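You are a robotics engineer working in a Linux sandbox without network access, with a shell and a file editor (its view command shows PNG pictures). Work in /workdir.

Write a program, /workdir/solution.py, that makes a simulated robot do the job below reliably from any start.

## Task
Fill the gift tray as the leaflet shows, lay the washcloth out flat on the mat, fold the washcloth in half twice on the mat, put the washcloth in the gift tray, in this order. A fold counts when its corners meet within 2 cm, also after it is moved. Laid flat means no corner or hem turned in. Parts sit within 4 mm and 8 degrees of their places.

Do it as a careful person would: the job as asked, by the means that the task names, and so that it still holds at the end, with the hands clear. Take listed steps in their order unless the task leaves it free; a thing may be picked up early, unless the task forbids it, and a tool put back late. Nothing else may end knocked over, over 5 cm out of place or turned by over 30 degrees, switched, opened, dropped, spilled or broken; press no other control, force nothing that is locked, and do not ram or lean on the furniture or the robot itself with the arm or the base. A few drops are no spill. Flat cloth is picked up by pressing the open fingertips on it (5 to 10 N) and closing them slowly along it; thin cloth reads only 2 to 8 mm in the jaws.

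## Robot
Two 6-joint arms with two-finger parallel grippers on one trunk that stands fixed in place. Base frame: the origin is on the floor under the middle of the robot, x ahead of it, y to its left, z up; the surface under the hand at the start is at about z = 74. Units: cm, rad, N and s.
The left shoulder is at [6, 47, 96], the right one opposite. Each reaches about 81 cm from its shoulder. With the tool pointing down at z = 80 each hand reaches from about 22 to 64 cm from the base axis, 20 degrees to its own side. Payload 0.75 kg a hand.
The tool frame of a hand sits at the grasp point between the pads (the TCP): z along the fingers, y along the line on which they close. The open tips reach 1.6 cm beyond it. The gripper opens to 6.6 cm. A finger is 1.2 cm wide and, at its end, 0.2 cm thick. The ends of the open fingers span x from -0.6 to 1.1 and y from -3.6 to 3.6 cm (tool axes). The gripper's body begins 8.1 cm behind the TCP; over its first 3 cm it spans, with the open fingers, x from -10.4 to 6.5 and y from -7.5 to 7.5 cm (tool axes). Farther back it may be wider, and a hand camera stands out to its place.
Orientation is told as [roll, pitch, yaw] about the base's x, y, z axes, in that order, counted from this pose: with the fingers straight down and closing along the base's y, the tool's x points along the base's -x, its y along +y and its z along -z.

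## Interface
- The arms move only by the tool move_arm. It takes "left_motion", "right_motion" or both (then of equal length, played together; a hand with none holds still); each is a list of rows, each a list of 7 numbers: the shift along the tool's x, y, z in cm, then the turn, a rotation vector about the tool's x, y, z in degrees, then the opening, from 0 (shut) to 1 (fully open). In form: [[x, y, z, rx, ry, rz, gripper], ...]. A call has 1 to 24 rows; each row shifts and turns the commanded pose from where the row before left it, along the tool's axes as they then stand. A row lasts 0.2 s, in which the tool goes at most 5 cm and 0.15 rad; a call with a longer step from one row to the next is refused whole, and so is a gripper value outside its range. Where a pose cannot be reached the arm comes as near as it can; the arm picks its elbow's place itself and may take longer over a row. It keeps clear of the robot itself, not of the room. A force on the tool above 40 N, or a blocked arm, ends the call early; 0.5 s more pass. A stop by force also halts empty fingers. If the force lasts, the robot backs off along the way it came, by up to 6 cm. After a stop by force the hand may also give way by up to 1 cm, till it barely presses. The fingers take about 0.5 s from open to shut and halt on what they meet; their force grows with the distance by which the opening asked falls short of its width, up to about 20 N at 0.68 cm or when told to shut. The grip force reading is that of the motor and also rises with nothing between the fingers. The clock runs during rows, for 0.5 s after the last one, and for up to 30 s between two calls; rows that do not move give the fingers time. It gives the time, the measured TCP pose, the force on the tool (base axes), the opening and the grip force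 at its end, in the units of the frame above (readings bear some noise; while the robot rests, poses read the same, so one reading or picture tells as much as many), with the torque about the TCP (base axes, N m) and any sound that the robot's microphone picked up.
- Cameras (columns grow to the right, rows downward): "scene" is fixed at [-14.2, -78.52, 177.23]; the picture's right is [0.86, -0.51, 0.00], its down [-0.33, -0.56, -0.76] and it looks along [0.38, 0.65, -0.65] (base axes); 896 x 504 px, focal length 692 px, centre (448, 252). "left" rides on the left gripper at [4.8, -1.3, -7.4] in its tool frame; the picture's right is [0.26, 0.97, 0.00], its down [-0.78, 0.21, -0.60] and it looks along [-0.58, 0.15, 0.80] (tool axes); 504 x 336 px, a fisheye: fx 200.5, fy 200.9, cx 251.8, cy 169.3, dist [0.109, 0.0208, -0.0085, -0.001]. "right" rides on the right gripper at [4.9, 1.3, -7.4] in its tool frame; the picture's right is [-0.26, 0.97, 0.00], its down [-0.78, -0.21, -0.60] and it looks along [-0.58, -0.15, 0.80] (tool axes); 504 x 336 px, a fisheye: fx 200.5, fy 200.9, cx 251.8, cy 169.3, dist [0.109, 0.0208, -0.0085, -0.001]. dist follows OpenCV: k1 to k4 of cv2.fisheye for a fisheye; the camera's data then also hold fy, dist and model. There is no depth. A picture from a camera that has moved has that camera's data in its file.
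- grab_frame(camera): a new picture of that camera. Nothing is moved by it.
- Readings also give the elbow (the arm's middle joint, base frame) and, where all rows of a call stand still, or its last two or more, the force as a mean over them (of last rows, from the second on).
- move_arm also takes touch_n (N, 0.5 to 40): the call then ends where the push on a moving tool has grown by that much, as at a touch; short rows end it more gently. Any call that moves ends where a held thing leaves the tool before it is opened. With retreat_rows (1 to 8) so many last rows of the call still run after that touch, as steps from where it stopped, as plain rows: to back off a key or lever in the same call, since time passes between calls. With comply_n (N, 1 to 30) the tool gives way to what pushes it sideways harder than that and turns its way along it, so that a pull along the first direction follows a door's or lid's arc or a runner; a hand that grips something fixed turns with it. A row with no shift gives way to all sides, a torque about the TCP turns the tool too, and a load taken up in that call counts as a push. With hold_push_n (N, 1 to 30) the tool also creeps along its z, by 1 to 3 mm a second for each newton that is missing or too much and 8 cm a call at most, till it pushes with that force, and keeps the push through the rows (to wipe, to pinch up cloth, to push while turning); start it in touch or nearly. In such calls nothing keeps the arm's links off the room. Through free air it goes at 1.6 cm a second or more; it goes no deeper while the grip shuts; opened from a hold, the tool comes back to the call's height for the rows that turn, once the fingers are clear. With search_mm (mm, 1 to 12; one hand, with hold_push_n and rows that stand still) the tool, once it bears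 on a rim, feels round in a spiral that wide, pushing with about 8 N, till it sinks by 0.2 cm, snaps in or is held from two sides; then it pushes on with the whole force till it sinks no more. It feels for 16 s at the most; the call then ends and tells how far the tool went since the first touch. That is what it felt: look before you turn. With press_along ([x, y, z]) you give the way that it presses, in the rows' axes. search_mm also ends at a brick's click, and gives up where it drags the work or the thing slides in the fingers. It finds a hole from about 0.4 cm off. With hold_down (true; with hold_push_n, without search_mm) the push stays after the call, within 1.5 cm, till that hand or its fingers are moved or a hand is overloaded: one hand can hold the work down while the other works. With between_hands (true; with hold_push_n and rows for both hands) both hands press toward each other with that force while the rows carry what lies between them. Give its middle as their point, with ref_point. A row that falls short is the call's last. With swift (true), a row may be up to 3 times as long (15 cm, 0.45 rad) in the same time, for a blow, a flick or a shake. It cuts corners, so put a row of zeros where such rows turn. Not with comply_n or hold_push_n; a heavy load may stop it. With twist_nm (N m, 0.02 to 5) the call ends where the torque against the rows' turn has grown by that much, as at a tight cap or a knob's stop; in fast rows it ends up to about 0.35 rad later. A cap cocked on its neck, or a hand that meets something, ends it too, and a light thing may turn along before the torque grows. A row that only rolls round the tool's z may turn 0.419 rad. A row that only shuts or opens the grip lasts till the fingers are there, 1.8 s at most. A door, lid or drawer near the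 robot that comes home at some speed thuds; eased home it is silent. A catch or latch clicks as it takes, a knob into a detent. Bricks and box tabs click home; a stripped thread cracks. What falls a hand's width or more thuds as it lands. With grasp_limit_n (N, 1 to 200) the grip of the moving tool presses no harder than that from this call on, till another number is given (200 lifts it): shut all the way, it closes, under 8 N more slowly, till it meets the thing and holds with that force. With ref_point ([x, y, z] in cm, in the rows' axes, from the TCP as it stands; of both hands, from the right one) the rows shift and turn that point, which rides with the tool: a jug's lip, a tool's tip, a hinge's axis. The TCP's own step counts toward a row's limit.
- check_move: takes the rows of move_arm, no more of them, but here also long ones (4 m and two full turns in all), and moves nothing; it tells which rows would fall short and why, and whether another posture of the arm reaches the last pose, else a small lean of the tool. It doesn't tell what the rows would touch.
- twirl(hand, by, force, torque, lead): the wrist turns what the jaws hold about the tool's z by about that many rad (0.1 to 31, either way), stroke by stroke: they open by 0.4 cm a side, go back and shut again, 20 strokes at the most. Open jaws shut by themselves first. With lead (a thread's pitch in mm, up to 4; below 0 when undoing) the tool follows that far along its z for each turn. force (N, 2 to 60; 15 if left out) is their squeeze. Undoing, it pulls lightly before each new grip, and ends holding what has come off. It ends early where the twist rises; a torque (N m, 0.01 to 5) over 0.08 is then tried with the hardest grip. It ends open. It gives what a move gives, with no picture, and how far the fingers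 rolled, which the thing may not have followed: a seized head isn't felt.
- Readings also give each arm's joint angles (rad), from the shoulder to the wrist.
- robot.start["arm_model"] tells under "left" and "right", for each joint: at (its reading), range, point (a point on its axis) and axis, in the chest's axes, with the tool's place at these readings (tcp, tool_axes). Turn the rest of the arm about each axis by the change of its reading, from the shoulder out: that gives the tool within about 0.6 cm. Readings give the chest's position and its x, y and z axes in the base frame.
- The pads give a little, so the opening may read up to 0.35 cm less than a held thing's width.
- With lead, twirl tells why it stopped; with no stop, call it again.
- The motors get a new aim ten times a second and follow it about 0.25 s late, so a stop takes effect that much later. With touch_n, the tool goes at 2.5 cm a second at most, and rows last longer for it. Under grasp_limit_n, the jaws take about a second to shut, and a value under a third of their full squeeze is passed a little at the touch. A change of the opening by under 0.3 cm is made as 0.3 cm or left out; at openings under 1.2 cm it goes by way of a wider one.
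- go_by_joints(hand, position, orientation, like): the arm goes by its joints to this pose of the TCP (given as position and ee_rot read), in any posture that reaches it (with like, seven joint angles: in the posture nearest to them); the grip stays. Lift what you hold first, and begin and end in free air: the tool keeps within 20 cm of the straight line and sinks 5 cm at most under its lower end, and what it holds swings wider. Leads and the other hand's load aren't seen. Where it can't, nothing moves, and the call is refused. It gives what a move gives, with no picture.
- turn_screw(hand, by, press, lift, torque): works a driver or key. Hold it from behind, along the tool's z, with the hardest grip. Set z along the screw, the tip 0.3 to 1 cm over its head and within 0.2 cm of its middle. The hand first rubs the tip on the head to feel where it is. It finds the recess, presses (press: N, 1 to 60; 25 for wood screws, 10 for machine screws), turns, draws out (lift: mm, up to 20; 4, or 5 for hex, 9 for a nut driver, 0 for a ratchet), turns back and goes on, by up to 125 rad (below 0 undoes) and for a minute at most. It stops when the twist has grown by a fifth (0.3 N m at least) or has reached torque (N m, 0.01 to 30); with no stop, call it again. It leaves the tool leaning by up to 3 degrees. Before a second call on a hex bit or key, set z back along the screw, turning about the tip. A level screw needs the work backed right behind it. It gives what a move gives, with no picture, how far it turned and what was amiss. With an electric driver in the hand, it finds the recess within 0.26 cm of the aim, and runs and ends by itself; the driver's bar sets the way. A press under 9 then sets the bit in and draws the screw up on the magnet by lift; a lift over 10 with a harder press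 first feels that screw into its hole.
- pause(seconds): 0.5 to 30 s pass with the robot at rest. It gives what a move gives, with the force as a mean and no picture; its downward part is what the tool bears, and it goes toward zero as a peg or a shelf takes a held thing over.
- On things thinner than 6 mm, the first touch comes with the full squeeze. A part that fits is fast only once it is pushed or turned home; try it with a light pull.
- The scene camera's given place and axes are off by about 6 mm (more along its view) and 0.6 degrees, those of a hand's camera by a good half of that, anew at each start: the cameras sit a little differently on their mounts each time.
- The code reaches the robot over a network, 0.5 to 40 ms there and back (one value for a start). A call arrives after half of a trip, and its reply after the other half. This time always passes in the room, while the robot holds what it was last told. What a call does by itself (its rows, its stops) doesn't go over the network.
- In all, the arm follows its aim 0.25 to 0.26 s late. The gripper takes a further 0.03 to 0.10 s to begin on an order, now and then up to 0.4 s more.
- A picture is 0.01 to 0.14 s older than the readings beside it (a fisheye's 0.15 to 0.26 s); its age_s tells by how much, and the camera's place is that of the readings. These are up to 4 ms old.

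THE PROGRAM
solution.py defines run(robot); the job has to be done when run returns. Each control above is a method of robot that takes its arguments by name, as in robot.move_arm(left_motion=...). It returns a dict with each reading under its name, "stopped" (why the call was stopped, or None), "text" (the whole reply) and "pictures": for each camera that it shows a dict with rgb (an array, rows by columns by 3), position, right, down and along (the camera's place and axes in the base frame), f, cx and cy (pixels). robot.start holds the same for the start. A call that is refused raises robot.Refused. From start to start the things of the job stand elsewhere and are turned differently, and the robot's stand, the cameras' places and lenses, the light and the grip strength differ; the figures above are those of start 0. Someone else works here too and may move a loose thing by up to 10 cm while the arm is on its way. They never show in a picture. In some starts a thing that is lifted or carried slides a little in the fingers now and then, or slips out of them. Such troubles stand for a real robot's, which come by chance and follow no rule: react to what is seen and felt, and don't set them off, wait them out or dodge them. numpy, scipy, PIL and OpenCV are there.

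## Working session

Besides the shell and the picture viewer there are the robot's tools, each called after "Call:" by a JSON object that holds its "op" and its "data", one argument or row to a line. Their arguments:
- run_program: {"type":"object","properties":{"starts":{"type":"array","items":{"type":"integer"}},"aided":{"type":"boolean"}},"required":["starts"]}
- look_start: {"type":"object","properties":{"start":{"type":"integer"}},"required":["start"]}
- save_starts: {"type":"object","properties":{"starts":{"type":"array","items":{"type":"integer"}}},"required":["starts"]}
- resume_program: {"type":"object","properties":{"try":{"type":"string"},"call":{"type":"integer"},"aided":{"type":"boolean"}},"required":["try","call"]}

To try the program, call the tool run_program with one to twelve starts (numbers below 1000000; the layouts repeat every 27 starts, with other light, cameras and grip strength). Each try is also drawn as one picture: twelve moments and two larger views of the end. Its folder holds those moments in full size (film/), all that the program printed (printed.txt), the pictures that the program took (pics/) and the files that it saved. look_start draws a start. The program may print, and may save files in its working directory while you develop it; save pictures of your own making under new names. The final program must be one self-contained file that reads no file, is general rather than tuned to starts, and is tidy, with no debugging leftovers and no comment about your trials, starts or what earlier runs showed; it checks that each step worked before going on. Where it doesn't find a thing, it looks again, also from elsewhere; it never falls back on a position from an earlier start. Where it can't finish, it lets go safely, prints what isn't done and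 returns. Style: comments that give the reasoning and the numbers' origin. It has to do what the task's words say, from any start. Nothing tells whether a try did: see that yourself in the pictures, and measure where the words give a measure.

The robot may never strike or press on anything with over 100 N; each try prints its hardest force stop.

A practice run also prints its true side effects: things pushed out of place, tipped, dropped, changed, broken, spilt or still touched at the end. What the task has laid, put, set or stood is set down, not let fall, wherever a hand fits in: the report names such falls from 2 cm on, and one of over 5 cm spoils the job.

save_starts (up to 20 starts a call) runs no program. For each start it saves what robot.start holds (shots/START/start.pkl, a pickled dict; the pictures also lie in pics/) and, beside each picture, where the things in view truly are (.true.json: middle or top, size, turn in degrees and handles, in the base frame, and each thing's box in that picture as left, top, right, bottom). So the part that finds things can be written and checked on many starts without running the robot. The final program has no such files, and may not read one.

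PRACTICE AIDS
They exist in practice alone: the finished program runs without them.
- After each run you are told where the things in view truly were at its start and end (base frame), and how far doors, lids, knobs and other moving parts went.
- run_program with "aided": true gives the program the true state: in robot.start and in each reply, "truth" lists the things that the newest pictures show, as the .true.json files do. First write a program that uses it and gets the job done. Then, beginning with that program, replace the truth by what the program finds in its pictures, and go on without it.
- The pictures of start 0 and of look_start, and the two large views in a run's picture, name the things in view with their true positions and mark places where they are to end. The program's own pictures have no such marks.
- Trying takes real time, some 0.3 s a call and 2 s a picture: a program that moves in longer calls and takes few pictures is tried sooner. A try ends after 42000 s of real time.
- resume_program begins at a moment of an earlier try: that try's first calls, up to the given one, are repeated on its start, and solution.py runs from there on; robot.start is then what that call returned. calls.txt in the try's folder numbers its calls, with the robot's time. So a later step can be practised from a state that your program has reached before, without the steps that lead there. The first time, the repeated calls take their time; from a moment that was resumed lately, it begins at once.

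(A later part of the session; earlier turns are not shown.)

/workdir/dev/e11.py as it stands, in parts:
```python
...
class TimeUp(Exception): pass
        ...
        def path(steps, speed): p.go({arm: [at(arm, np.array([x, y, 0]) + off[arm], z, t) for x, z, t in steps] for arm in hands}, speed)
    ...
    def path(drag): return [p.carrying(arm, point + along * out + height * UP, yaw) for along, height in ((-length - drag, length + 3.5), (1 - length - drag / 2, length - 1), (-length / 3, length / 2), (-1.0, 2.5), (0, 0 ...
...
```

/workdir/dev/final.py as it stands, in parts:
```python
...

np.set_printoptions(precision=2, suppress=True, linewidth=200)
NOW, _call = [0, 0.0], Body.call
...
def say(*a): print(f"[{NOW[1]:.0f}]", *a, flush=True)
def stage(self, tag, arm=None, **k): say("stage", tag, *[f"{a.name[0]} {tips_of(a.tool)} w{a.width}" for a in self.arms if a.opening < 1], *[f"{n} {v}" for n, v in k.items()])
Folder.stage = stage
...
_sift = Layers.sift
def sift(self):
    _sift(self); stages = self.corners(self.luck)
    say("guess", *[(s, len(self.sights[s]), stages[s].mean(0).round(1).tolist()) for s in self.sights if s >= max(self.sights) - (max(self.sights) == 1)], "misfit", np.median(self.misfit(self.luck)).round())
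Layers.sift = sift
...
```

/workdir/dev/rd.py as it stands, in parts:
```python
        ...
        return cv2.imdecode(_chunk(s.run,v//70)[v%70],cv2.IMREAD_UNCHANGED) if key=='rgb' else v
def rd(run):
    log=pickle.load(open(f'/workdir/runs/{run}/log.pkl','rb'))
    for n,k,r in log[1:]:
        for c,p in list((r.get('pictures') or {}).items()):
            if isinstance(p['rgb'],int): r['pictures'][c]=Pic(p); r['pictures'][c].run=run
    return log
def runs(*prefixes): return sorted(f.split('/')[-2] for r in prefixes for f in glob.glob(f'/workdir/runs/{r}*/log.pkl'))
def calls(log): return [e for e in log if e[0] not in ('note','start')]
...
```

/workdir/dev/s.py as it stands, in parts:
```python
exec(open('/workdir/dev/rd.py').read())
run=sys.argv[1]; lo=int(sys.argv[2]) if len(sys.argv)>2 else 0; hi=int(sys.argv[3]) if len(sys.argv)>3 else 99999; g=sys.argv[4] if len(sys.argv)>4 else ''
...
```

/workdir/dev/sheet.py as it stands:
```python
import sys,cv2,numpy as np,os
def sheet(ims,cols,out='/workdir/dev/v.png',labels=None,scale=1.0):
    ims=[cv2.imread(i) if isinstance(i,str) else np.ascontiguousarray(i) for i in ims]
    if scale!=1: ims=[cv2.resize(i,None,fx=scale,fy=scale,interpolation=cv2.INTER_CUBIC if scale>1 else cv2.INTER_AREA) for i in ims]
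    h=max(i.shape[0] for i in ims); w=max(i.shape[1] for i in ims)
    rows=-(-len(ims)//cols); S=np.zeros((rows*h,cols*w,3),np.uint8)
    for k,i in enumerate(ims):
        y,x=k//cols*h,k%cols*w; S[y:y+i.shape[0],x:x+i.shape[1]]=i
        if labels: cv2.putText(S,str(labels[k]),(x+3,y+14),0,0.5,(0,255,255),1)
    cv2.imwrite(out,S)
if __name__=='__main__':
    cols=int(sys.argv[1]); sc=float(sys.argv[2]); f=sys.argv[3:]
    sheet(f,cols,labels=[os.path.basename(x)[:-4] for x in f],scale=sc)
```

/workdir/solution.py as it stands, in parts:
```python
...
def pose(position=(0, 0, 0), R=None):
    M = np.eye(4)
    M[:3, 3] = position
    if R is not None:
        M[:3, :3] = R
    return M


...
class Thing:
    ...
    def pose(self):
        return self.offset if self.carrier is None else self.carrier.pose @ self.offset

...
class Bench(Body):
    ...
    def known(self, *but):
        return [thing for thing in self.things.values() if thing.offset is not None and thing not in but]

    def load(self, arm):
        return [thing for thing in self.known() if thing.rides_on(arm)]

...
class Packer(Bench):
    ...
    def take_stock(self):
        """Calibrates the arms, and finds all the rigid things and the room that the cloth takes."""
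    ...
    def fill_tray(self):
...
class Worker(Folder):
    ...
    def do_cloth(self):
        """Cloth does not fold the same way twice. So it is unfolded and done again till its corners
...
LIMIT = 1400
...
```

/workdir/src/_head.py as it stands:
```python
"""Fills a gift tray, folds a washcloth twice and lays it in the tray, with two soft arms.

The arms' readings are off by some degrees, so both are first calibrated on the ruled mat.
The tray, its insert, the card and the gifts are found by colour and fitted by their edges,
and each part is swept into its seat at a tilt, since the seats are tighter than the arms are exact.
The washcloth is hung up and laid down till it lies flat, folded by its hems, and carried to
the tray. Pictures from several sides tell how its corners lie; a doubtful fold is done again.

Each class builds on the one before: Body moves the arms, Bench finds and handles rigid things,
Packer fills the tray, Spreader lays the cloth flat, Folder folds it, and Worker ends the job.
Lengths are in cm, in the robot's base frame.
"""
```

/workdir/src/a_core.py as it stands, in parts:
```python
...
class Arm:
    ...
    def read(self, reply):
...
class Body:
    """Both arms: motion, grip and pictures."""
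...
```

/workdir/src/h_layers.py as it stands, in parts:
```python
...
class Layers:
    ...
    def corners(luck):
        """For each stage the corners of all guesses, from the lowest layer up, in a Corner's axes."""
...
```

```bash
cd /workdir && python3 dev/final.py talk && cat > dev/t_replay.py <<'E'
"""Replays a logged run's replies to solution.py: exceptions, memory"""
import sys,pickle,resource,time,traceback,functools,cv2,numpy as np; sys.path.insert(0,'/workdir')
import solution as S
run=sys.argv[1]; LIMIT=float(sys.argv[2])
log=pickle.load(open(f'/workdir/runs/{run}/log.pkl','rb'))
@functools.lru_cache(1)
def chunk(k): return pickle.load(open(f'/workdir/runs/{run}/pics_{k}.pkl','rb'))
class End(BaseException): pass
class Replay:
    class Refused(Exception): pass
    start=log[0][2]; calls=[e for e in log[1:] if e[0]!='note' and e[1].get('camera')!='scene']; i=0; last=None; off=0
    def step(s,name,k):
        n,kk,r=s.calls[s.i]
        if name=='grab_frame':
            while not(n==name and kk['camera']==k['camera']): s.i+=1; s.off+=1; n,kk,r=s.calls[s.i]
            s.i+=1; p=dict(r['pictures'][k['camera']]); v=p['rgb']; p['rgb']=cv2.imdecode(chunk(v//70)[v%70],cv2.IMREAD_UNCHANGED); return dict(pictures={k['camera']:p})
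        if n=='grab_frame': s.off+=1; return s.last
        s.i+=1; s.last=r
        if r['time']>LIMIT: raise End()
        return r
    def __getattr__(s,name): return lambda **k:s.step(name,k)
R=Replay(); w=S.Worker(R)
try: w.take_stock(); print('stock',w.time,R.off,{t.name:t.pose[:3,3].round(1).tolist() for t in w.known()},len(w.cloth_points)); w.fill_tray(); print('filled',w.time,R.off); w.do_cloth(); print('cloth')
except End: pass
except Exception: traceback.print_exc()
print('end',w.time,'off',R.off,'rss MB',resource.getrusage(resource.RUSAGE_SELF).ru_maxrss//1024,'cpu',round(time.process_time()))
E
ls runs/031*/log.pkl; (timeout 400 python3 dev/t_replay.py 031_start460 1200 > /tmp/m1.txt 2>&1 & timeout 400 python3 dev/t_replay.py 031_start478 1200 > /tmp/m2.txt 2>&1; wait); for f in /tmp/m1.txt /tmp/m2.txt; do grep -v "sweep\|refit\|width\| way \|take " $f | cut -c1-250 | head -50; tail -2 $f | cut -c1-200; done
```

```text
3071 lines; longest 207
runs/031_start460/log.pkl
runs/031_start461/log.pkl
runs/031_start464/log.pkl
runs/031_start467/log.pkl
runs/031_start469/log.pkl
runs/031_start483/log.pkl
stock 33.9 0 {'tray': [39.8, -38.6, 74.0], 'insert': [28.1, 30.8, 73.9], 'card rest': [38.1, 21.5, 74.0], 'card': [38.1, 21.5, 74.8], 'soap': [32.2, -34.9, 74.3], 'candle': [32.5, -43.4, 74.3], 'bottle': [40.1, -34.1, 74.4], 'lip balm': [40.5, -43.1,
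[34] tray shift [ 2. -5.  0.]
[78] set down insert [-0.17  0.07 -0.04 -0.    0.   -0.  ] [-2.   4.2  7.3]
[129] seated insert [-0.02 -0.01 -0.02  0.19  0.   -0.23] 0.83
[144] set down card rest [ 0.1   0.13 -0.06  0.   -0.   -0.  ] [-1.6  4.3  2.2]
[169] tap [ 0.06  0.24  0.39  0.31 -0.14 -0.34] [-4.9 -0.4 15.7]
[190] seated card [-0.13  0.13 -0.12  1.52 -0.49  1.51] 0.54
[229] seated soap [-0.17  0.1  -0.03  1.13  0.45  1.68] 0.75
[263] seated candle [ 0.06 -0.03 -0.15 -0.09 -0.99  0.2 ] 0.81
[300] seated bottle [-0.05 -0.01 -0.05  0.28 -0.04  0.05] 0.71
[328] seated lip balm [ 0.01  0.09 -0.06  0.04 -0.08  0.  ] 0.9
[343] set down card rest [-0.03 -0.18 -0.06 -0.    0.    0.  ] [-1.6  1.1  6.7]
filled 345.9 0
[353] flat? [19.64 17.96 14.8  12.19] 2.21 215 [39.21 12.26 57.12 13.66 62.78 27.34 50.62 28.25]
[353] pair 1.05 [61.55 26.82] sq 0.70 cost 0.05 [41.69 13.09] sq 0.95 cost 0.73
[357] tip moved [-0.11 -0.18] [88. 76.]
[362] pinch right [42.96 13.91 74.65] 0.22
[364] tip moved [-0.5   0.41] [111.  87.]
[369] pinch left [60.68 26.9  74.25] 0.38
[376] stretch 23.0 22.72 [ 1.5 -4.1  2.1] [2.1 2.3 1.4] 0.35 0.22
[377] stretch 25.0 24.84 [ 2.  -3.6  1. ] [2.1 2.7 1.9] 0.35 0.22
[377] stretch 27.0 26.99 [ 1.2 -2.8  2.4] [1.2 2.3 1.2] 0.35 0.22
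[378] stretch 29.0 28.88 [ 2.2 -3.6  0.9] [0.9 1.8 1.7] 0.35 0.22
[379] stretch 31.0 30.94 [ 0.9 -3.4  0.4] [1.2 3.1 1.3] 0.35 0.22
[380] stretch 33.0 33.03 [ 2.  -3.1  0.6] [1.2 1.7 0.5] 0.35 0.22
[392] flat? [33.11 29.47 13.85 29.67] 6.65 452 [ 34.86  -2.81  57.83 -21.26  56.61  -7.46  56.55  22.21]
[392] pair 1.38 [35.42 -2.79] sq 0.82 cost 0.00 [ 58.22 -19.89] sq 0.05 cost 0.18
[395] tip moved [-0.09 -0.01] [55. 42.]
[400] pinch right [ 57.6  -19.17  74.51] 0.51
[402] tip moved [ 0.69 -2.  ] [101.  95.]
[407] pinch left [36.61 -4.67 74.51] 0.24
[413] stretch 26.3 26.01 [ 2.1 -6.5  1.4] [2.  6.3 0.5] 0.24 0.46
[414] stretch 28.3 26.63 [  0.9 -12.8   1.8] [ 1.7 11.   1.8] 0.24 0.46
[430] flat? [29.9  28.62 28.72 29.68] 0.89 854 [ 31.18 -19.89  59.75 -18.23  58.53  10.47  28.85   9.92]
[430] pair 2.19 [29.67  9.09] sq 0.44 cost 0.00 [ 31.7  -19.93] sq 0.82 cost 0.00
[436] tip moved [-0.22  0.13] [98. 95.]
[440] pinch right [ 31.8  -19.42  74.45] 0.27
[443] tip moved [-0.53 -1.19] [107. 100.]
[448] pinch left [29.53  7.59 74.45] 0.3
[453] stretch 27.9 27.4 [ 1.3 -6.9  0.9] [ 1.6  4.8 -0.1] 0.27 0.24
[454] stretch 29.9 28.25 [  0.8 -13.4   2. ] [ 1.3 12.6  1.2] 0.3 0.24
[465] flat? [29.61 29.93 29.64 29.85] 0.48 884 [ 28.95 -18.28  58.88 -18.33  59.38  11.31  29.53  11.32]
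[468] hem hem [29.61 11.51] [ 28.95 -18.23]
[472] stage pressed l [30.06  8.91 74.32] w3.4 r [ 29.54 -15.81  74.29] w3.4
[475] stage lifted l [31.01  8.75 78.78] w0.27 r [ 30.53 -15.54  78.83] w0.24
[487] hem hlook [27.33  9.12] [ 26.17 -20.78]
[490] hem hlook [27.6   9.03] [ 26.39 -20.65]
[497] hem hreleased
[504] size [30.11 15.35] 442 87.0
[546] guess (1, 3, [[-0.6, -0.0, 0.3], [0.0, -0.3, 1.3]]) (0, 3, [[0.0, -1.7, 0.7], [-0.7, 0.0, 1.8]]) misfit 16.0
At 1026 s: trying again, because the washcloth's corners are only 58% likely to meet.
end 1034.8 off 174 rss MB 331 cpu 53
Traceback (most recent call last):
  File "/workdir/dev/t_replay.py", line 5, in <module>
    log=pickle.load(open(f'/workdir/runs/{run}/log.pkl','rb'))
                    ~~~~^^^^^^^^^^^^^^^^^^^^^^^^^^^^^^^^^^^^^
FileNotFoundError: [Errno 2] No such file or directory: '/workdir/runs/031_start478/log.pkl'
                    ~~~~^^^^^^^^^^^^^^^^^^^^^^^^^^^^^^^^^^^^^
FileNotFoundError: [Errno 2] No such file or directory: '/workdir/runs/031_start478/log.pkl'
```

```bash
cd /workdir && ls runs/031_start460/pics | head -8; ls runs/031_start460/pics | wc -l; head -5 runs/031_start460/calls.txt | cut -c1-200; python3 - <<'E'
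import sys; sys.path.insert(0,'/workdir/dev')
from rd import *
log=rd('031_start460'); n=0; out=[]
for nm,k,r in log[1:]:
    if nm=='note': continue
    n+=1
    if r.get('pictures'): out.append((n,nm,list(r['pictures']),r))
print(len(out),[o[:3] for o in out[:6]], set(o[1] for o in out))
import glob
f=sorted(glob.glob('runs/031_start460/pics/*.png')); print(len(f),f[:5],f[-3:])
p=out[0][3]['pictures'][out[0][2][0]]
for g in f[:6]:
    im=cv2.imread(g)[:,:,::-1]; print(g,im.shape==p['rgb'].shape and np.abs(im.astype(int)-p['rgb']).max())
E
df -h /workdir | tail -1; cat dev/xc.py | head -40
```

```text
000_left.json
000_left.png
000_right.json
000_right.png
000_scene.json
000_scene.png
003_left.json
003_left.png
442
1 1.7 s move_arm
2 2.7 s pause
3 2.7 s grab_frame
4 3.0 s grab_frame
5 5.4 s move_arm
218 [(3, 'grab_frame', ['left']), (4, 'grab_frame', ['right']), (7, 'grab_frame', ['left']), (8, 'grab_frame', ['right']), (11, 'grab_frame', ['left']), (12, 'grab_frame', ['right'])] {'grab_frame'}
221 ['runs/031_start460/pics/000_left.png', 'runs/031_start460/pics/000_right.png', 'runs/031_start460/pics/000_scene.png', 'runs/031_start460/pics/003_left.png', 'runs/031_start460/pics/004_right.png'] ['runs/031_start460/pics/985_left.png', 'runs/031_start460/pics/988_left.png', 'runs/031_start460/pics/993_right.png']
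runs/031_start460/pics/000_left.png 188
runs/031_start460/pics/000_right.png 243
runs/031_start460/pics/000_scene.png False
runs/031_start460/pics/003_left.png 0
runs/031_start460/pics/004_right.png 228
runs/031_start460/pics/008_left.png 215
/dev/vda        252G  6.2G   75G   8% /
# ---- shared aided helpers ----
LAYOUT = {(37.8,-21.3):0,(40.0,-38.2):1,(42.8,-43.3):2,(38.8,-28.6):3,(55.7,-30.6):4,(45.0,-24.3):5,(36.4,-34.5):6,(44.0,-43.5):7,(47.2,-35.2):8,(44.5,-37.8):9,(44.6,-36.6):10,(34.9,-35.0):11,(55.2,-41.1):12,(52.0,-37.7):13,(40.7,-28.6):14,(43.8,-26.4):15,(46.8,-44.6):16,(45.4,-29.7):17,(37.3,-45.2):18,(37.4,-45.6):19,(45.6,-44.9):20,(45.2,-51.8):21,(45.4,-45.3):22,(44.0,-23.1):23,(54.1,-34.1):24,(39.1,-32.8):25,(44.0,-46.5):26}
def layout():
    c = LOG.truth['gift tray']['centre'][:2]
    return LAYOUT[min(LAYOUT, key=lambda k: norm(np.array(k) - c))]
def near(yaw, to, period=180): return to + wrap(yaw - to, period)
def viewing(arm, point, distance, yaw, tilt=0.0, ahead=8.0):
    point = np.array(point, float)
    for t in range(int(tilt), 80, 3):
        M = arm.hand(point, yaw, t)
        d = M[:3, :3] @ np.array([-np.sin(np.radians(ahead)), 0, np.cos(np.radians(ahead))])
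        M[:3, 3] = point - distance * d - M[:3, :3] @ arm.mount()[:3, 3]
        if arm.solve(M) is not None: return M
    raise Trouble('no view')
def start_aided(robot):
    global G, MAT
    b = Body(robot); MAT, views = calibrate(b)
    LOG.note('cal', mat=MAT, errors={a.name: a.errors for a in b.arms}, mounts={a.name: a.mounts for a in b.arms})
    G = MAT @ inv(upright(*LOG.truth['mat']['top'], 0))
    return b
def scene(b, tag, show=True):
    if b.moved: b.pause()
    b.robot.grab_frame(camera='scene'); w = LOG.truth['washcloth']; LOG.note('scene', name=tag)
    C = apply(G, w['own_corners'])
    if show: say(tag, (C - MAT[:3, 3]).round(1).tolist(), w['lies_open'])
    return C
TN={'tray':'gift tray','insert':'wooden insert','candle':'lavender candle','bottle':'bath salts bottle','lip balm':'lip balm','soap':'honey soap','card':'gift card','card rest':'card rest'}
def tpose(name):
    a = LOG.truth[TN[name]]; return G @ upright(*a['centre'], a['yaw']) @ pose((0, 0, -a['size'][2] / 2))
def audit(p, tag):
    o = []
    for t in p.known():
        if TN[t.name] in LOG.truth:
            e = to_six(inv(tpose(t.name)) @ t.pose); o.append(f'{t.name[:6]} {e[0]:.2f},{e[1]:.2f},{e[2]:.2f},{np.degrees(e[5]):.0f}d')
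    say('audit', tag, ' | '.join(o))
_refit = Bench.refit
def refit(self, thing, view, *a):
    ok = _refit(self, thing, view, *a)
    if TN[thing.name] in LOG.truth and LOG.truth[TN[thing.name]].get('tilt', 0) < 3:
        e = to_six(inv(tpose(thing.name)) @ thing.pose); say('   vs truth', e[:3], round(np.degrees(e[5]), 1))
```

```bash
cd /workdir && python3 - <<'E'
s=open('dev/final.py').read()
a=s.index('np.set_printoptions'); b=s.index("def stage(self")
s=s[:a]+'''import pickle, traceback, resource
np.set_printoptions(precision=2, suppress=True, linewidth=200)
class Logged:
    def __init__(s, robot):
        s.r, s.start, s.Refused, s.n, s.time, s.f = robot, robot.start, robot.Refused, 0, 0, open("stream.pkl", "wb"); s.put(("start", {}, dict(robot.start)))
    def put(s, e): pickle.dump(e, s.f); s.f.flush()
    def note(s, tag, **k): s.put(("note", dict(tag=tag, n=s.n, time=s.time, **k), {}))
    def __getattr__(s, name):
        def g(**k):
            r = getattr(s.r, name)(**k); s.n += 1; s.time = r.get("time", s.time)
            s.put((name, k, dict(r, pictures={c: dict(p, rgb=f"{s.n:03d}_{c}") for c, p in (r.get("pictures") or {}).items()})))
            if r.get("stopped"): say("STOP", r["stopped"][:90])
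            return r
        return g
LOG = None
def say(*a): LOG and LOG.note("say", text=" ".join(map(str, a)))
_look, _run, _report, _calibrate = Body.look, run, Body.report, calibrate
def look(self, arm):
    v = _look(self, arm)
    LOG and LOG.note("view", arm=arm.name, q=v.q, errors=arm.errors.copy(), mounts=list(arm.mounts), width=arm.width, camera=v.camera, tool=v.tool, colour=self.table_colour[arm.name], things={t.name: t.pose for t in self.known()})
    return v
def calibrate(p):
    mat, views = _calibrate(p); LOG and LOG.note("cal", mat=mat, errors={a.name: a.errors for a in p.arms}, mounts={a.name: a.mounts for a in p.arms})
    return mat, views
def report(self, reason): _report(self, reason); say("LOST", reason if isinstance(reason, Lost) else traceback.format_exc())
Body.look, Body.report = look, report
def traced(name):
    f = getattr(Worker, name)
    def g(self):
        try: f(self)
        except Exception: say("FAILED", traceback.format_exc()); raise
        say("DONE", name); print(name, round(self.time))
    setattr(Worker, name, g)
for name in ("take_stock", "fill_tray", "do_cloth", "check_gifts", "stand_clear"): traced(name)
def run(robot):
    global LOG
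    LOG = Logged(robot); _run(LOG); print("rss", resource.getrusage(resource.RUSAGE_SELF).ru_maxrss // 1024)
'''+s[b:]
s=s.replace('''    _sift(self); stages = self.corners(self.luck)
''','''    _sift(self); stages = self.corners(self.luck); LOG and LOG.note("sift", sights=self.sights, base=self.base, luck=self.luck)
''')
open('dev/final.py','w').write(s)
s=open('dev/rd.py').read()
s=s.replace('''def rd(run):
''','''class Png(dict):
    def __getitem__(s,key):
        v=dict.__getitem__(s,key)
        return cv2.imread(f'/workdir/runs/{s.run}/pics/{v}.png')[:,:,::-1].copy() if key=='rgb' else v
def stream(run):
    log=[]; f=open(f'/workdir/runs/{run}/stream.pkl','rb')
    while True:
        try: log.append(pickle.load(f))
        except Exception: break
    for n,k,r in log[1:]:
        for c,p in list((r.get('pictures') or {}).items()): r['pictures'][c]=Png(p); r['pictures'][c].run=run
    return log
def rd(run):
    if os.path.exists(f'/workdir/runs/{run}/stream.pkl'): return stream(run)
''').replace("glob.glob(f'/workdir/runs/{r}*/log.pkl'))","glob.glob(f'/workdir/runs/{r}*/log.pkl')+glob.glob(f'/workdir/runs/{r}*/stream.pkl'))")
open('dev/rd.py','w').write(s)
s=open('dev/t_replay.py').read()
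a=s.index('R=Replay()')
s=s[:a]+'''import os; os.chdir('/tmp')
R=Replay()
try: S.run(R)
except End: pass
print('off',R.off,'rss MB',resource.getrusage(resource.RUSAGE_SELF).ru_maxrss//1024,'cpu',round(time.process_time()))
'''
open('dev/t_replay.py','w').write(s)
E
python3 dev/final.py talk && python3 dev/undef.py | grep -v "unused local"; timeout 400 python3 dev/t_replay.py 031_start460 1200 2>&1 | cut -c1-200 | tail; ls -la /tmp/stream.pkl; cat dev/s.py
```

```text
3100 lines; longest 230
undefined .Bench.top self
undefined .Bench.top thing
unknown attrs {'product': 699, 'x': 751, 'default_rng': 2576, 'flush': 3061, 'ru_maxrss': 3092, 'suppress': 2795, 'format_exc': 3080, 'grab_frame': 445, 'permutations': 2475, 'getrusage': 3092, 'RUSAGE_SELF': 3092, 'fun': 754}
never read ['run', 'g', '__getattr__']
take_stock 34
fill_tray 346
At 606 s: trying again, because the washcloth's corners are only 60% likely to meet.
At 774 s: trying again, because the cloth's tip is no longer where it was.
At 1026 s: trying again, because the washcloth's corners are only 58% likely to meet.
off 174 rss MB 331 cpu 44
-rw-r--r-- 1 agent agent 4982732 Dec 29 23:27 /tmp/stream.pkl
exec(open('/workdir/dev/rd.py').read())
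run=sys.argv[1]; lo=int(sys.argv[2]) if len(sys.argv)>2 else 0; hi=int(sys.argv[3]) if len(sys.argv)>3 else 99999; g=sys.argv[4] if len(sys.argv)>4 else ''
import re
for n,k,r in rd(run):
    if n=='note' and k['tag']=='say' and lo<=k['n']<=hi and re.search(g,k['text']):
        t=re.sub(r'\s+',' ',k['text']).replace('[ ','[')
        if 'Traceback' in t: t=t[-250:]
        if 'vs truth' in t: print('  |T',t[9:],end='')
        else: print(f"\n[{k['n']} t{k['time']:.0f}]",t[:330],end='')
print()
```

```bash
cd /workdir && rm -rf src_032 && cp -r src src_032
```

```text
(no output)
```

Call:
{"op": "run_program", "data": {
  "starts": [489,492,497,500,505,507,509,510,511]
}}

```text
start 489: the program ran to its end; ended at 1030 s after 730 calls; force stops 0; side effects: none; picture: runs/032_start489/film.png
truly, at the start (base frame, cm): gift tray middle [38.8, -28.6, 75.3], turned -154.0 degrees; wooden insert middle [25.4, 30.3, 75.5], turned -87.0 degrees; lavender candle middle [31.5, -23.9, 77.2], turned -154.0 degrees; bath salts bottle middle [43.1, -27.1, 78.2], turned -154.0 degrees; lip balm middle [35.0, -31.1, 77.8], turned -154.0 degrees; honey soap middle [39.1, -20.1, 77.1], turned -146.0 degrees; gift card middle [34.7, 33.5, 78.3], turned -125.0 degrees; washcloth middle [44.3, 29.6, 76.3], its own corners [[43.4, 30.3, 74.2], [37.9, 20.5, 74.5], [51.1, 32.6, 74.9], [52.9, 37.0, 74.3]], 25% lying open; mat top [39.4, -1.0, 74.2], turned -90.0 degrees; gift tray top [37.4, -25.6, 74.7], turned -154.0 degrees; card rest middle [34.7, 33.5, 75.3], turned -125.0 degrees
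truly, at the end (base frame, cm): gift tray middle [35.5, -42.2, 75.2], turned -157.0 degrees; wooden insert middle [39.6, -51.6, 76.0], turned -157.0 degrees; lavender candle middle [46.3, -48.8, 78.4], turned -156.0 degrees; bath salts bottle middle [35.4, -53.4, 79.5], turned -155.0 degrees; lip balm middle [32.0, -54.8, 79.1], turned -159.0 degrees; honey soap middle [40.2, -50.3, 78.3], turned -156.0 degrees; gift card middle [41.3, -52.6, 79.4], turned -157.0 degrees; washcloth middle [34.6, -39.1, 76.1], its own corners [[38.0, -30.3, 76.6], [36.9, -31.5, 74.7], [37.6, -30.0, 74.8], [38.3, -29.6, 75.3]], 24% lying open; mat top [39.4, -1.0, 74.2], turned -90.0 degrees; gift tray top [34.2, -39.2, 74.5], turned -157.0 degrees; card rest middle [34.6, 33.7, 75.3], turned -124.0 degrees
take_stock 32
At 175 s: trying again, because the insert would not go into the tray.
fill_tray 430
At 684 s: trying again, because the washcloth's corners are only 58% likely to meet.
do_cloth 996
check_gifts 1023
Done. By the pictures, the washcloth's corners are 98% likely to meet within 2 cm.
stand_clear 1030
rss 295

start 492: the program ran to its end; ended at 740 s after 539 calls; force stops 0; side effects: none; picture: runs/032_start492/film.png
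truly, at the start (base frame, cm): gift tray middle [36.4, -34.5, 75.3], turned 23.0 degrees; wooden insert middle [34.5, 20.3, 75.7], turned -64.0 degrees; lavender candle middle [43.6, -39.6, 77.0], turned 23.0 degrees; bath salts bottle middle [32.1, -35.8, 78.2], turned 23.0 degrees; lip balm middle [40.4, -32.3, 77.8], turned 23.0 degrees; honey soap middle [35.8, -43.0, 76.9], turned 31.0 degrees; gift card middle [21.9, 31.3, 78.3], turned -100.0 degrees; washcloth middle [49.2, 31.4, 76.4], its own corners [[48.3, 32.3, 74.3], [42.7, 22.3, 74.4], [58.1, 28.3, 75.1], [57.5, 38.1, 74.3]], 28% lying open; mat top [39.4, -1.0, 74.2], turned -90.0 degrees; gift tray top [37.7, -37.5, 74.6], turned 23.0 degrees; card rest middle [21.9, 31.3, 75.3], turned -100.0 degrees
truly, at the end (base frame, cm): gift tray middle [45.9, -42.5, 75.2], turned 22.0 degrees; wooden insert middle [42.1, -33.0, 76.0], turned 22.0 degrees; lavender candle middle [35.3, -35.7, 78.4], turned 25.0 degrees; bath salts bottle middle [46.4, -31.2, 79.5], turned 25.0 degrees; lip balm middle [49.8, -29.8, 79.1], turned 22.0 degrees; honey soap middle [41.3, -34.3, 78.3], turned 22.0 degrees; gift card middle [40.5, -31.8, 79.4], turned 22.0 degrees; washcloth middle [47.5, -45.0, 75.8], its own corners [[43.0, -53.6, 75.3], [43.3, -53.6, 74.8], [44.6, -53.4, 76.4], [42.6, -53.9, 75.9]], 26% lying open; mat top [39.4, -1.0, 74.2], turned -90.0 degrees; gift tray top [47.1, -45.6, 74.5], turned 22.0 degrees; card rest middle [21.8, 31.6, 75.3], turned -100.0 degrees
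take_stock 32
fill_tray 381
At 401 s: trying again, because the left hand missed the cloth.
do_cloth 727
check_gifts 738
Done. By the pictures, the washcloth's corners are 96% likely to meet within 2 cm.
stand_clear 740
rss 295

start 497: the program ran to its end; ended at 1037 s after 743 calls; force stops 0; side effects: none; picture: runs/032_start497/film.png
truly, at the start (base frame, cm): gift tray middle [34.9, -35.0, 75.4], turned 18.0 degrees; wooden insert middle [22.9, 22.8, 75.5], turned -92.0 degrees; lavender candle middle [41.4, -40.8, 77.1], turned 18.0 degrees; bath salts bottle middle [30.4, -35.9, 78.2], turned 18.0 degrees; lip balm middle [39.0, -33.2, 77.9], turned 18.0 degrees; honey soap middle [33.4, -43.4, 77.0], turned 26.0 degrees; gift card middle [35.7, 22.1, 78.3], turned -104.0 degrees; washcloth middle [47.4, 22.3, 76.1], its own corners [[46.1, 23.3, 74.2], [41.8, 12.7, 75.0], [56.7, 21.6, 74.3], [55.1, 30.5, 74.4]], 29% lying open; mat top [39.4, -11.0, 74.2], turned -90.0 degrees; gift tray top [35.9, -38.1, 74.6], turned 18.0 degrees; card rest middle [35.7, 22.1, 75.3], turned -104.0 degrees; leaflet middle [73.4, -24.6, 87.3], turned -102.0 degrees
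truly, at the end (base frame, cm): gift tray middle [45.6, -50.9, 75.2], turned 18.0 degrees; wooden insert middle [42.5, -41.3, 76.0], turned 18.0 degrees; lavender candle middle [35.6, -43.5, 78.4], turned 15.0 degrees; bath salts bottle middle [46.9, -39.9, 79.5], turned 22.0 degrees; lip balm middle [50.4, -38.8, 79.1], turned 19.0 degrees; honey soap middle [41.7, -42.6, 78.3], turned 19.0 degrees; gift card middle [41.0, -40.0, 79.4], turned 18.0 degrees; washcloth middle [46.7, -53.5, 76.1], its own corners [[42.6, -61.6, 75.2], [42.7, -62.9, 75.9], [43.8, -62.4, 76.6], [43.6, -61.9, 74.8]], 25% lying open; gift tray top [46.6, -54.1, 74.5], turned 18.0 degrees; card rest middle [35.7, 22.2, 75.3], turned -104.0 degrees
take_stock 34
fill_tray 354
At 598 s: trying again, because the washcloth's corners are only 57% likely to meet.
At 648 s: trying again, because the cloth's tip is no longer where it was.
At 666 s: trying again, because the cloth's tip is no longer where it was.
do_cloth 1022
check_gifts 1034
Done. By the pictures, the washcloth's corners are 98% likely to meet within 2 cm.
stand_clear 1036
rss 296

start 500: the program ran to its end; ended at 784 s after 555 calls; force stops 0; side effects: none; picture: runs/032_start500/film.png
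truly, at the start (base frame, cm): gift tray middle [40.7, -28.6, 75.3], turned -9.0 degrees; wooden insert middle [34.8, 20.6, 75.7], turned 78.0 degrees; lavender candle middle [44.0, -36.7, 77.1], turned -9.0 degrees; bath salts bottle middle [36.3, -27.5, 78.2], turned -9.0 degrees; lip balm middle [45.2, -28.9, 77.8], turned -9.0 degrees; honey soap middle [35.6, -35.4, 77.0], turned -1.0 degrees; gift card middle [29.5, 41.1, 78.3], turned -71.0 degrees; washcloth middle [55.1, 30.3, 76.1], its own corners [[53.6, 31.6, 74.3], [49.4, 21.1, 75.0], [64.4, 27.2, 74.3], [62.7, 38.4, 74.4]], 29% lying open; mat top [39.4, -1.0, 74.2], turned -90.0 degrees; gift tray top [40.2, -31.9, 74.6], turned -9.0 degrees; card rest middle [29.5, 41.1, 75.3], turned -71.0 degrees
truly, at the end (base frame, cm): gift tray middle [41.2, -38.9, 75.2], turned 1.0 degrees; wooden insert middle [40.8, -28.8, 76.0], turned 1.0 degrees; lavender candle middle [33.7, -28.9, 78.4], turned -1.0 degrees; bath salts bottle middle [45.5, -28.7, 79.5], turned 8.0 degrees; lip balm middle [52.1, -28.9, 77.1], turned 168.0 degrees; honey soap middle [39.7, -29.7, 78.3], turned 1.0 degrees; gift card middle [39.8, -27.2, 79.4], turned 1.0 degrees; washcloth middle [55.1, 30.3, 76.1], its own corners [[53.6, 31.6, 74.3], [49.4, 21.1, 75.0], [64.4, 27.2, 74.3], [62.7, 38.4, 74.4]], 29% lying open; mat top [39.4, -1.0, 74.2], turned -90.0 degrees; gift tray top [41.3, -42.2, 74.5], turned 1.0 degrees
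take_stock 33
At 129 s: trying again, because the insert would not go into the tray.
At 158 s: trying again, because the insert slipped out of the right hand.
At 475 s: trying again, because the lip balm is not in its seat.
At 497 s: trying again, because the lip balm is no longer where it was.
At 527 s: trying again, because the right hand missed the lip balm.
At 547 s: trying again, because the lip balm is no longer where it was.
At 570 s: trying again, because the lip balm is no longer where it was.
At 610 s: trying again, because the lip balm is no longer where it was.
At 634 s: trying again, because the lip balm is no longer where it was.
At 659 s: trying again, because the lip balm is no longer where it was.
At 669 s: trying again, because the fallen lip balm cannot be gripped.
At 695 s: trying again, because the lip balm is no longer where it was.
At 736 s: trying again, because the lip balm is no longer where it was.
At 761 s: trying again, because the right hand missed the lip balm.
Stopped, because the lip balm could not be handled. Not done: filling the gift tray; laying the washcloth flat, folding it twice and putting it in the tray; checking that the gifts are still in their places.
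stand_clear 784
rss 295

start 505: the program ran to its end; ended at 456 s after 299 calls; force stops 0; side effects: gift card rest tipped; picture: runs/032_start505/film.png
truly, at the start (base frame, cm): gift tray middle [37.4, -45.6, 75.3], turned -169.0 degrees; wooden insert middle [24.8, 13.3, 75.5], turned -88.0 degrees; lavender candle middle [31.6, -39.2, 77.2], turned -169.0 degrees; bath salts bottle middle [41.9, -45.3, 78.2], turned -169.0 degrees; lip balm middle [33.1, -47.0, 77.8], turned -169.0 degrees; honey soap middle [39.9, -37.5, 77.1], turned -161.0 degrees; gift card middle [39.2, 16.3, 78.3], turned -101.0 degrees; washcloth middle [44.8, 11.3, 76.3], its own corners [[42.4, 13.1, 74.3], [37.4, 2.6, 75.3], [46.2, 3.2, 78.0], [53.8, 16.9, 74.3]], 31% lying open; mat top [39.4, -21.0, 74.2], turned -90.0 degrees; gift tray top [36.8, -42.4, 74.7], turned -169.0 degrees; card rest middle [39.2, 16.3, 75.3], turned -101.0 degrees; leaflet middle [68.7, -35.4, 87.3], turned -94.0 degrees
truly, at the end (base frame, cm): gift tray middle [40.7, -59.6, 75.2], turned -170.0 degrees; wooden insert middle [42.4, -69.6, 76.0], turned -170.0 degrees; lavender candle middle [35.0, -52.9, 77.0], turned -170.0 degrees; bath salts bottle middle [45.3, -59.3, 78.1], turned -170.0 degrees; lip balm middle [36.4, -60.8, 77.7], turned -170.0 degrees; honey soap middle [43.4, -51.5, 76.9], turned -162.0 degrees; gift card middle [25.2, -5.3, 75.7], turned -70.0 degrees; washcloth middle [38.1, 0.1, 75.8], its own corners [[32.8, -1.0, 75.7], [36.3, -0.7, 74.2], [52.5, 8.2, 74.4], [34.6, 8.0, 74.3]], 39% lying open; mat top [39.4, -21.0, 74.2], turned -90.0 degrees; gift tray top [40.2, -56.4, 74.5], turned -170.0 degrees; leaflet middle [68.7, -35.4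, 87.3], turned -94.0 degrees; card rest middle [28.4, -4.0, 75.8], turned -70.0 degrees
take_stock 34
At 216 s: trying again, because the insert would not go into the tray.
At 286 s: trying again, because the right hand missed the card.
At 306 s: trying again, because the right hand missed the card.
At 326 s: trying again, because the right hand missed the card.
At 354 s: trying again, because the left hand missed the card.
At 383 s: trying again, because the right hand missed the card rest.
At 407 s: trying again, because the right hand missed the card.
At 426 s: trying again, because the right hand missed the card.
At 445 s: trying again, because the right hand missed the card.
Stopped, because the card could not be handled. Not done: filling the gift tray; laying the washcloth flat, folding it twice and putting it in the tray; checking that the gifts are still in their places.
stand_clear 456
rss 294

start 507: the program ran to its end; ended at 74 s after 74 calls; force stops 0; side effects: none; picture: runs/032_start507/film.png
truly, at the start (base frame, cm): gift tray middle [45.2, -51.8, 75.2], turned 7.0 degrees; wooden insert middle [32.2, 14.4, 75.7], turned 88.0 degrees; lavender candle middle [50.6, -58.6, 77.0], turned 7.0 degrees; bath salts bottle middle [40.6, -51.8, 78.1], turned 7.0 degrees; lip balm middle [49.6, -50.7, 77.7], turned 7.0 degrees; honey soap middle [42.1, -59.7, 76.9], turned 15.0 degrees; gift card middle [33.7, 34.5, 78.3], turned -61.0 degrees; washcloth middle [56.1, 23.1, 76.1], its own corners [[53.7, 24.7, 74.3], [51.7, 11.9, 75.0], [66.3, 20.7, 74.3], [62.6, 31.7, 74.4]], 32% lying open; mat top [44.4, -6.0, 74.2], turned -90.0 degrees; gift tray top [45.6, -55.0, 74.5], turned 7.0 degrees; card rest middle [33.7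, 34.5, 75.3], turned -61.0 degrees
truly, at the end (base frame, cm): gift tray middle [45.2, -51.8, 75.2], turned 7.0 degrees; wooden insert middle [32.2, 14.4, 75.7], turned 88.0 degrees; lavender candle middle [50.6, -58.6, 77.0], turned 7.0 degrees; bath salts bottle middle [40.6, -51.8, 78.1], turned 7.0 degrees; lip balm middle [49.6, -50.7, 77.7], turned 7.0 degrees; honey soap middle [42.1, -59.7, 76.9], turned 15.0 degrees; gift card middle [33.7, 34.5, 78.3], turned -61.0 degrees; washcloth middle [56.1, 23.1, 76.1], its own corners [[53.7, 24.7, 74.3], [51.7, 11.9, 75.0], [66.3, 20.7, 74.3], [62.6, 31.7, 74.4]], 32% lying open; mat top [44.4, -6.0, 74.2], turned -90.0 degrees; gift tray top [45.6, -55.0, 74.5], turned 7.0 degrees; card rest middle [33.7, 34.5, 75.3], turned -61.0 degrees
Stopped, because the bottle was not found. Not done: finding the things; filling the gift tray; laying the washcloth flat, folding it twice and putting it in the tray; checking that the gifts are still in their places.
stand_clear 74
rss 382

start 509: the program ran to its end; ended at 1308 s after 826 calls; force stops 0; side effects: none; picture: runs/032_start509/film.png
truly, at the start (base frame, cm): gift tray middle [44.0, -23.1, 75.3], turned 121.0 degrees; wooden insert middle [38.2, 40.2, 75.5], turned 89.0 degrees; lavender candle middle [48.1, -15.4, 77.2], turned 121.0 degrees; bath salts bottle middle [45.9, -27.3, 78.2], turned 121.0 degrees; lip balm middle [41.2, -19.5, 77.8], turned 121.0 degrees; honey soap middle [52.5, -22.7, 77.0], turned 129.0 degrees; gift card middle [27.8, 49.8, 78.3], turned -55.0 degrees; washcloth middle [49.2, 41.4, 76.4], its own corners [[48.3, 42.3, 74.3], [42.7, 32.3, 74.4], [58.1, 38.3, 75.1], [57.5, 48.1, 74.3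]], 28% lying open; mat top [39.4, 9.0, 74.2], turned -90.0 degrees; gift tray top [46.8, -21.4, 74.6], turned 121.0 degrees; card rest middle [27.8, 49.8, 75.3], turned -55.0 degrees
truly, at the end (base frame, cm): gift tray middle [42.1, -29.5, 75.2], turned 123.0 degrees; wooden insert middle [33.6, -35.0, 76.0], turned 123.0 degrees; lavender candle middle [37.5, -41.0, 78.4], turned -133.0 degrees; bath salts bottle middle [31.1, -31.2, 79.5], turned 115.0 degrees; lip balm middle [28.9, -28.1, 79.1], turned 122.0 degrees; honey soap middle [35.0, -35.3, 78.3], turned 122.0 degrees; gift card middle [32.8, -36.8, 79.4], turned 123.0 degrees; washcloth middle [45.2, -27.6, 75.9], its own corners [[36.4, -25.7, 74.8], [35.6, -25.8, 77.1], [34.7, -26.1, 75.4], [36.1, -26.6, 75.3]], 27% lying open; mat top [39.4, 9.0, 74.2], turned -90.0 degrees; gift tray top [44.9, -27.7, 74.5], turned 123.0 degrees; card rest middle [27.3, 49.5, 75.3], turned -55.0 degrees
take_stock 32
At 79 s: trying again, because the insert slipped out of the left hand.
At 117 s: trying again, because the insert is no longer where it was.
At 178 s: trying again, because the insert is not in its seat.
At 356 s: trying again, because the candle slipped out of the right hand.
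At 371 s: trying again, because the candle is no longer where it was.
At 409 s: trying again, because the candle is no longer where it was.
At 424 s: trying again, because the fallen candle cannot be gripped.
At 522 s: trying again, because the right hand missed the lip balm.
At 548 s: trying again, because the lip balm is no longer where it was.
At 569 s: trying again, because the right hand missed the lip balm.
At 583 s: trying again, because the lip balm is no longer where it was.
At 591 s: trying again, because the fallen candle cannot be gripped.
At 637 s: trying again, because the fallen candle cannot be gripped.
At 682 s: trying again, because the fallen candle cannot be gripped.
At 802 s: trying again, because the lip balm is no longer where it was.
At 903 s: trying again, because the card rest slipped out of the left hand.
fill_tray 948
At 968 s: trying again, because the left hand missed the cloth.
do_cloth 1295
check_gifts 1306
Done. By the pictures, the washcloth's corners are 92% likely to meet within 2 cm.
stand_clear 1308
rss 295

start 510: the program ran to its end; ended at 2282 s after 1572 calls; force stops 0; side effects: none; picture: runs/032_start510/film.png
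truly, at the start (base frame, cm): gift tray middle [54.1, -34.1, 75.2], turned 28.0 degrees; wooden insert middle [32.8, 40.2, 75.5], turned -85.0 degrees; lavender candle middle [61.6, -38.6, 77.0], turned 28.0 degrees; bath salts bottle middle [49.9, -35.8, 78.1], turned 28.0 degrees; lip balm middle [57.9, -31.6, 77.7], turned 28.0 degrees; honey soap middle [54.1, -42.6, 76.9], turned 36.0 degrees; gift card middle [40.2, 39.2, 78.3], turned -83.0 degrees; washcloth middle [57.4, 46.6, 76.4], its own corners [[56.7, 47.4, 74.3], [49.3, 39.3, 74.3], [66.1, 47.0, 75.9], [67.4, 51.6, 74.3]], 26% lying open; mat top [49.4, 9.0, 74.2], turned -90.0 degrees; gift tray top [55.7, -37.0, 74.5], turned 28.0 degrees; card rest middle [40.2, 39.2, 75.3], turned -83.0 degrees
truly, at the end (base frame, cm): gift tray middle [48.1, -35.1, 75.2], turned 26.0 degrees; wooden insert middle [43.7, -25.9, 76.0], turned 26.0 degrees; lavender candle middle [37.3, -29.0, 78.4], turned 25.0 degrees; bath salts bottle middle [47.9, -23.8, 79.5], turned 24.0 degrees; lip balm middle [51.2, -22.1, 79.1], turned 29.0 degrees; honey soap middle [43.1, -27.3, 78.3], turned 27.0 degrees; gift card middle [42.0, -24.9, 79.4], turned 26.0 degrees; washcloth middle [50.1, -36.9, 75.7], its own corners [[47.8, -45.6, 77.3], [48.5, -46.9, 76.2], [48.3, -46.5, 75.2], [47.7, -45.4, 74.8]], 27% lying open; mat top [49.4, 9.0, 74.2], turned -90.0 degrees; gift tray top [49.6, -38.1, 74.5], turned 26.0 degrees; card rest middle [40.3, 39.1, 75.3], turned -83.0 degrees
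take_stock 32
At 80 s: trying again, because the insert slipped out of the left hand.
At 139 s: trying again, because the insert slipped out of the right hand.
At 204 s: trying again, because the insert would not go into the tray.
fill_tray 512
At 715 s: trying again, because the washcloth's corners are only 71% likely to meet.
At 1011 s: trying again, because the washcloth does not lie in its place.
At 1358 s: trying again, because the washcloth does not lie in its place.
At 1381 s: trying again, because a hand was stopped on its way.
At 1698 s: trying again, because the washcloth does not lie in its place.
At 1724 s: trying again, because a hand was stopped on its way.
At 1782 s: trying again, because the cloth's tip is no longer where it was.
At 1842 s: trying again, because the cloth's tip is out of reach.
At 1850 s: trying again, because the cloth's tip is out of reach.
At 1870 s: trying again, because the right hand missed the cloth.
At 1969 s: trying again, because a hand was stopped on its way.
At 2279 s: trying again, because the washcloth does not lie in its place.
Stopped, because the washcloth could not be folded and put into the tray. Not done: laying the washcloth flat, folding it twice and putting it in the tray; checking that the gifts are still in their places.
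stand_clear 2282
rss 294

start 511: the program ran to its end; ended at 1007 s after 691 calls; force stops 0; side effects: none; picture: runs/032_start511/film.png
truly, at the start (base frame, cm): gift tray middle [39.1, -32.8, 75.4], turned -132.0 degrees; wooden insert middle [25.2, 19.3, 75.5], turned -83.0 degrees; lavender candle middle [30.5, -31.2, 77.2], turned -132.0 degrees; bath salts bottle middle [42.5, -29.8, 78.3], turned -132.0 degrees; lip balm middle [36.5, -36.6, 77.8], turned -132.0 degrees; honey soap middle [36.1, -24.9, 77.2], turned -124.0 degrees; gift card middle [38.3, 29.0, 78.3], turned -79.0 degrees; washcloth middle [55.0, 19.5, 76.1], its own corners [[53.1, 21.9, 74.3], [47.4, 10.7, 76.3], [62.7, 13.0, 74.3], [64.8, 23.0, 74.3]], 31% lying open; mat top [39.4, -11.0, 74.2], turned -90.0 degrees; gift tray top [36.6, -30.6, 74.7], turned -132.0 degrees; card rest middle [38.3, 29.0, 75.3], turned -79.0 degrees
truly, at the end (base frame, cm): gift tray middle [40.5, -48.5, 75.2], turned -137.0 degrees; wooden insert middle [47.4, -56.0, 76.0], turned -137.0 degrees; lavender candle middle [52.8, -51.1, 78.4], turned -136.0 degrees; bath salts bottle middle [44.0, -59.2, 79.5], turned -134.0 degrees; lip balm middle [41.3, -61.7, 79.1], turned -135.0 degrees; honey soap middle [47.5, -54.5, 78.3], turned -137.0 degrees; gift card middle [49.4, -56.4, 79.4], turned -137.0 degrees; washcloth middle [38.0, -47.8, 75.7], its own corners [[40.6, -38.6, 75.2], [39.9, -38.9, 74.8], [39.4, -38.8, 76.6], [39.9, -37.7, 75.5]], 27% lying open; gift tray top [38.2, -46.1, 74.5], turned -137.0 degrees; card rest middle [38.3, 29.1, 75.3], turned -78.0 degrees
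take_stock 33
fill_tray 369
do_cloth 692
At 736 s: trying again, because the right hand missed the soap.
At 752 s: trying again, because the soap cannot be brought within reach.
At 772 s: trying again, because the soap cannot be brought within reach.
At 810 s: trying again, because the right hand missed the soap.
At 826 s: trying again, because the soap cannot be brought within reach.
At 846 s: trying again, because the soap cannot be brought within reach.
At 865 s: trying again, because the soap cannot be brought within reach.
check_gifts 1002
Done. By the pictures, the washcloth's corners are 75% likely to meet within 2 cm.
stand_clear 1008
rss 295
```

```bash
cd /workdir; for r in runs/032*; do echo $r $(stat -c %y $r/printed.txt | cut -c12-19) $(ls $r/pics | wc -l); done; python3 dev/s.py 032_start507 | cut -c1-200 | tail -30
```

```text
runs/032_start489 00:37:06 320
runs/032_start492 00:19:34 230
runs/032_start497 00:42:21 326
runs/032_start500 00:06:26 274
runs/032_start505 23:53:52 138
runs/032_start507 23:33:33 74
runs/032_start509 00:40:09 398
runs/032_start510 02:32:15 690
runs/032_start511 00:30:26 318

[72 t69] in GIFTS else ()) ~~~~~~~~~^^^^^^^^^^^^^^^^^^^^^^^^^^^^^^^^^^^^^^^^^^^^^^^^^^^^^^^^^^^^^^^^^^^^^^^^^^^^^^^^^^^^^^^^^ File "solution.py", line 1389, in find raise Trouble(f"the {thing.name} wa
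[74 t74] DONE stand_clear
```

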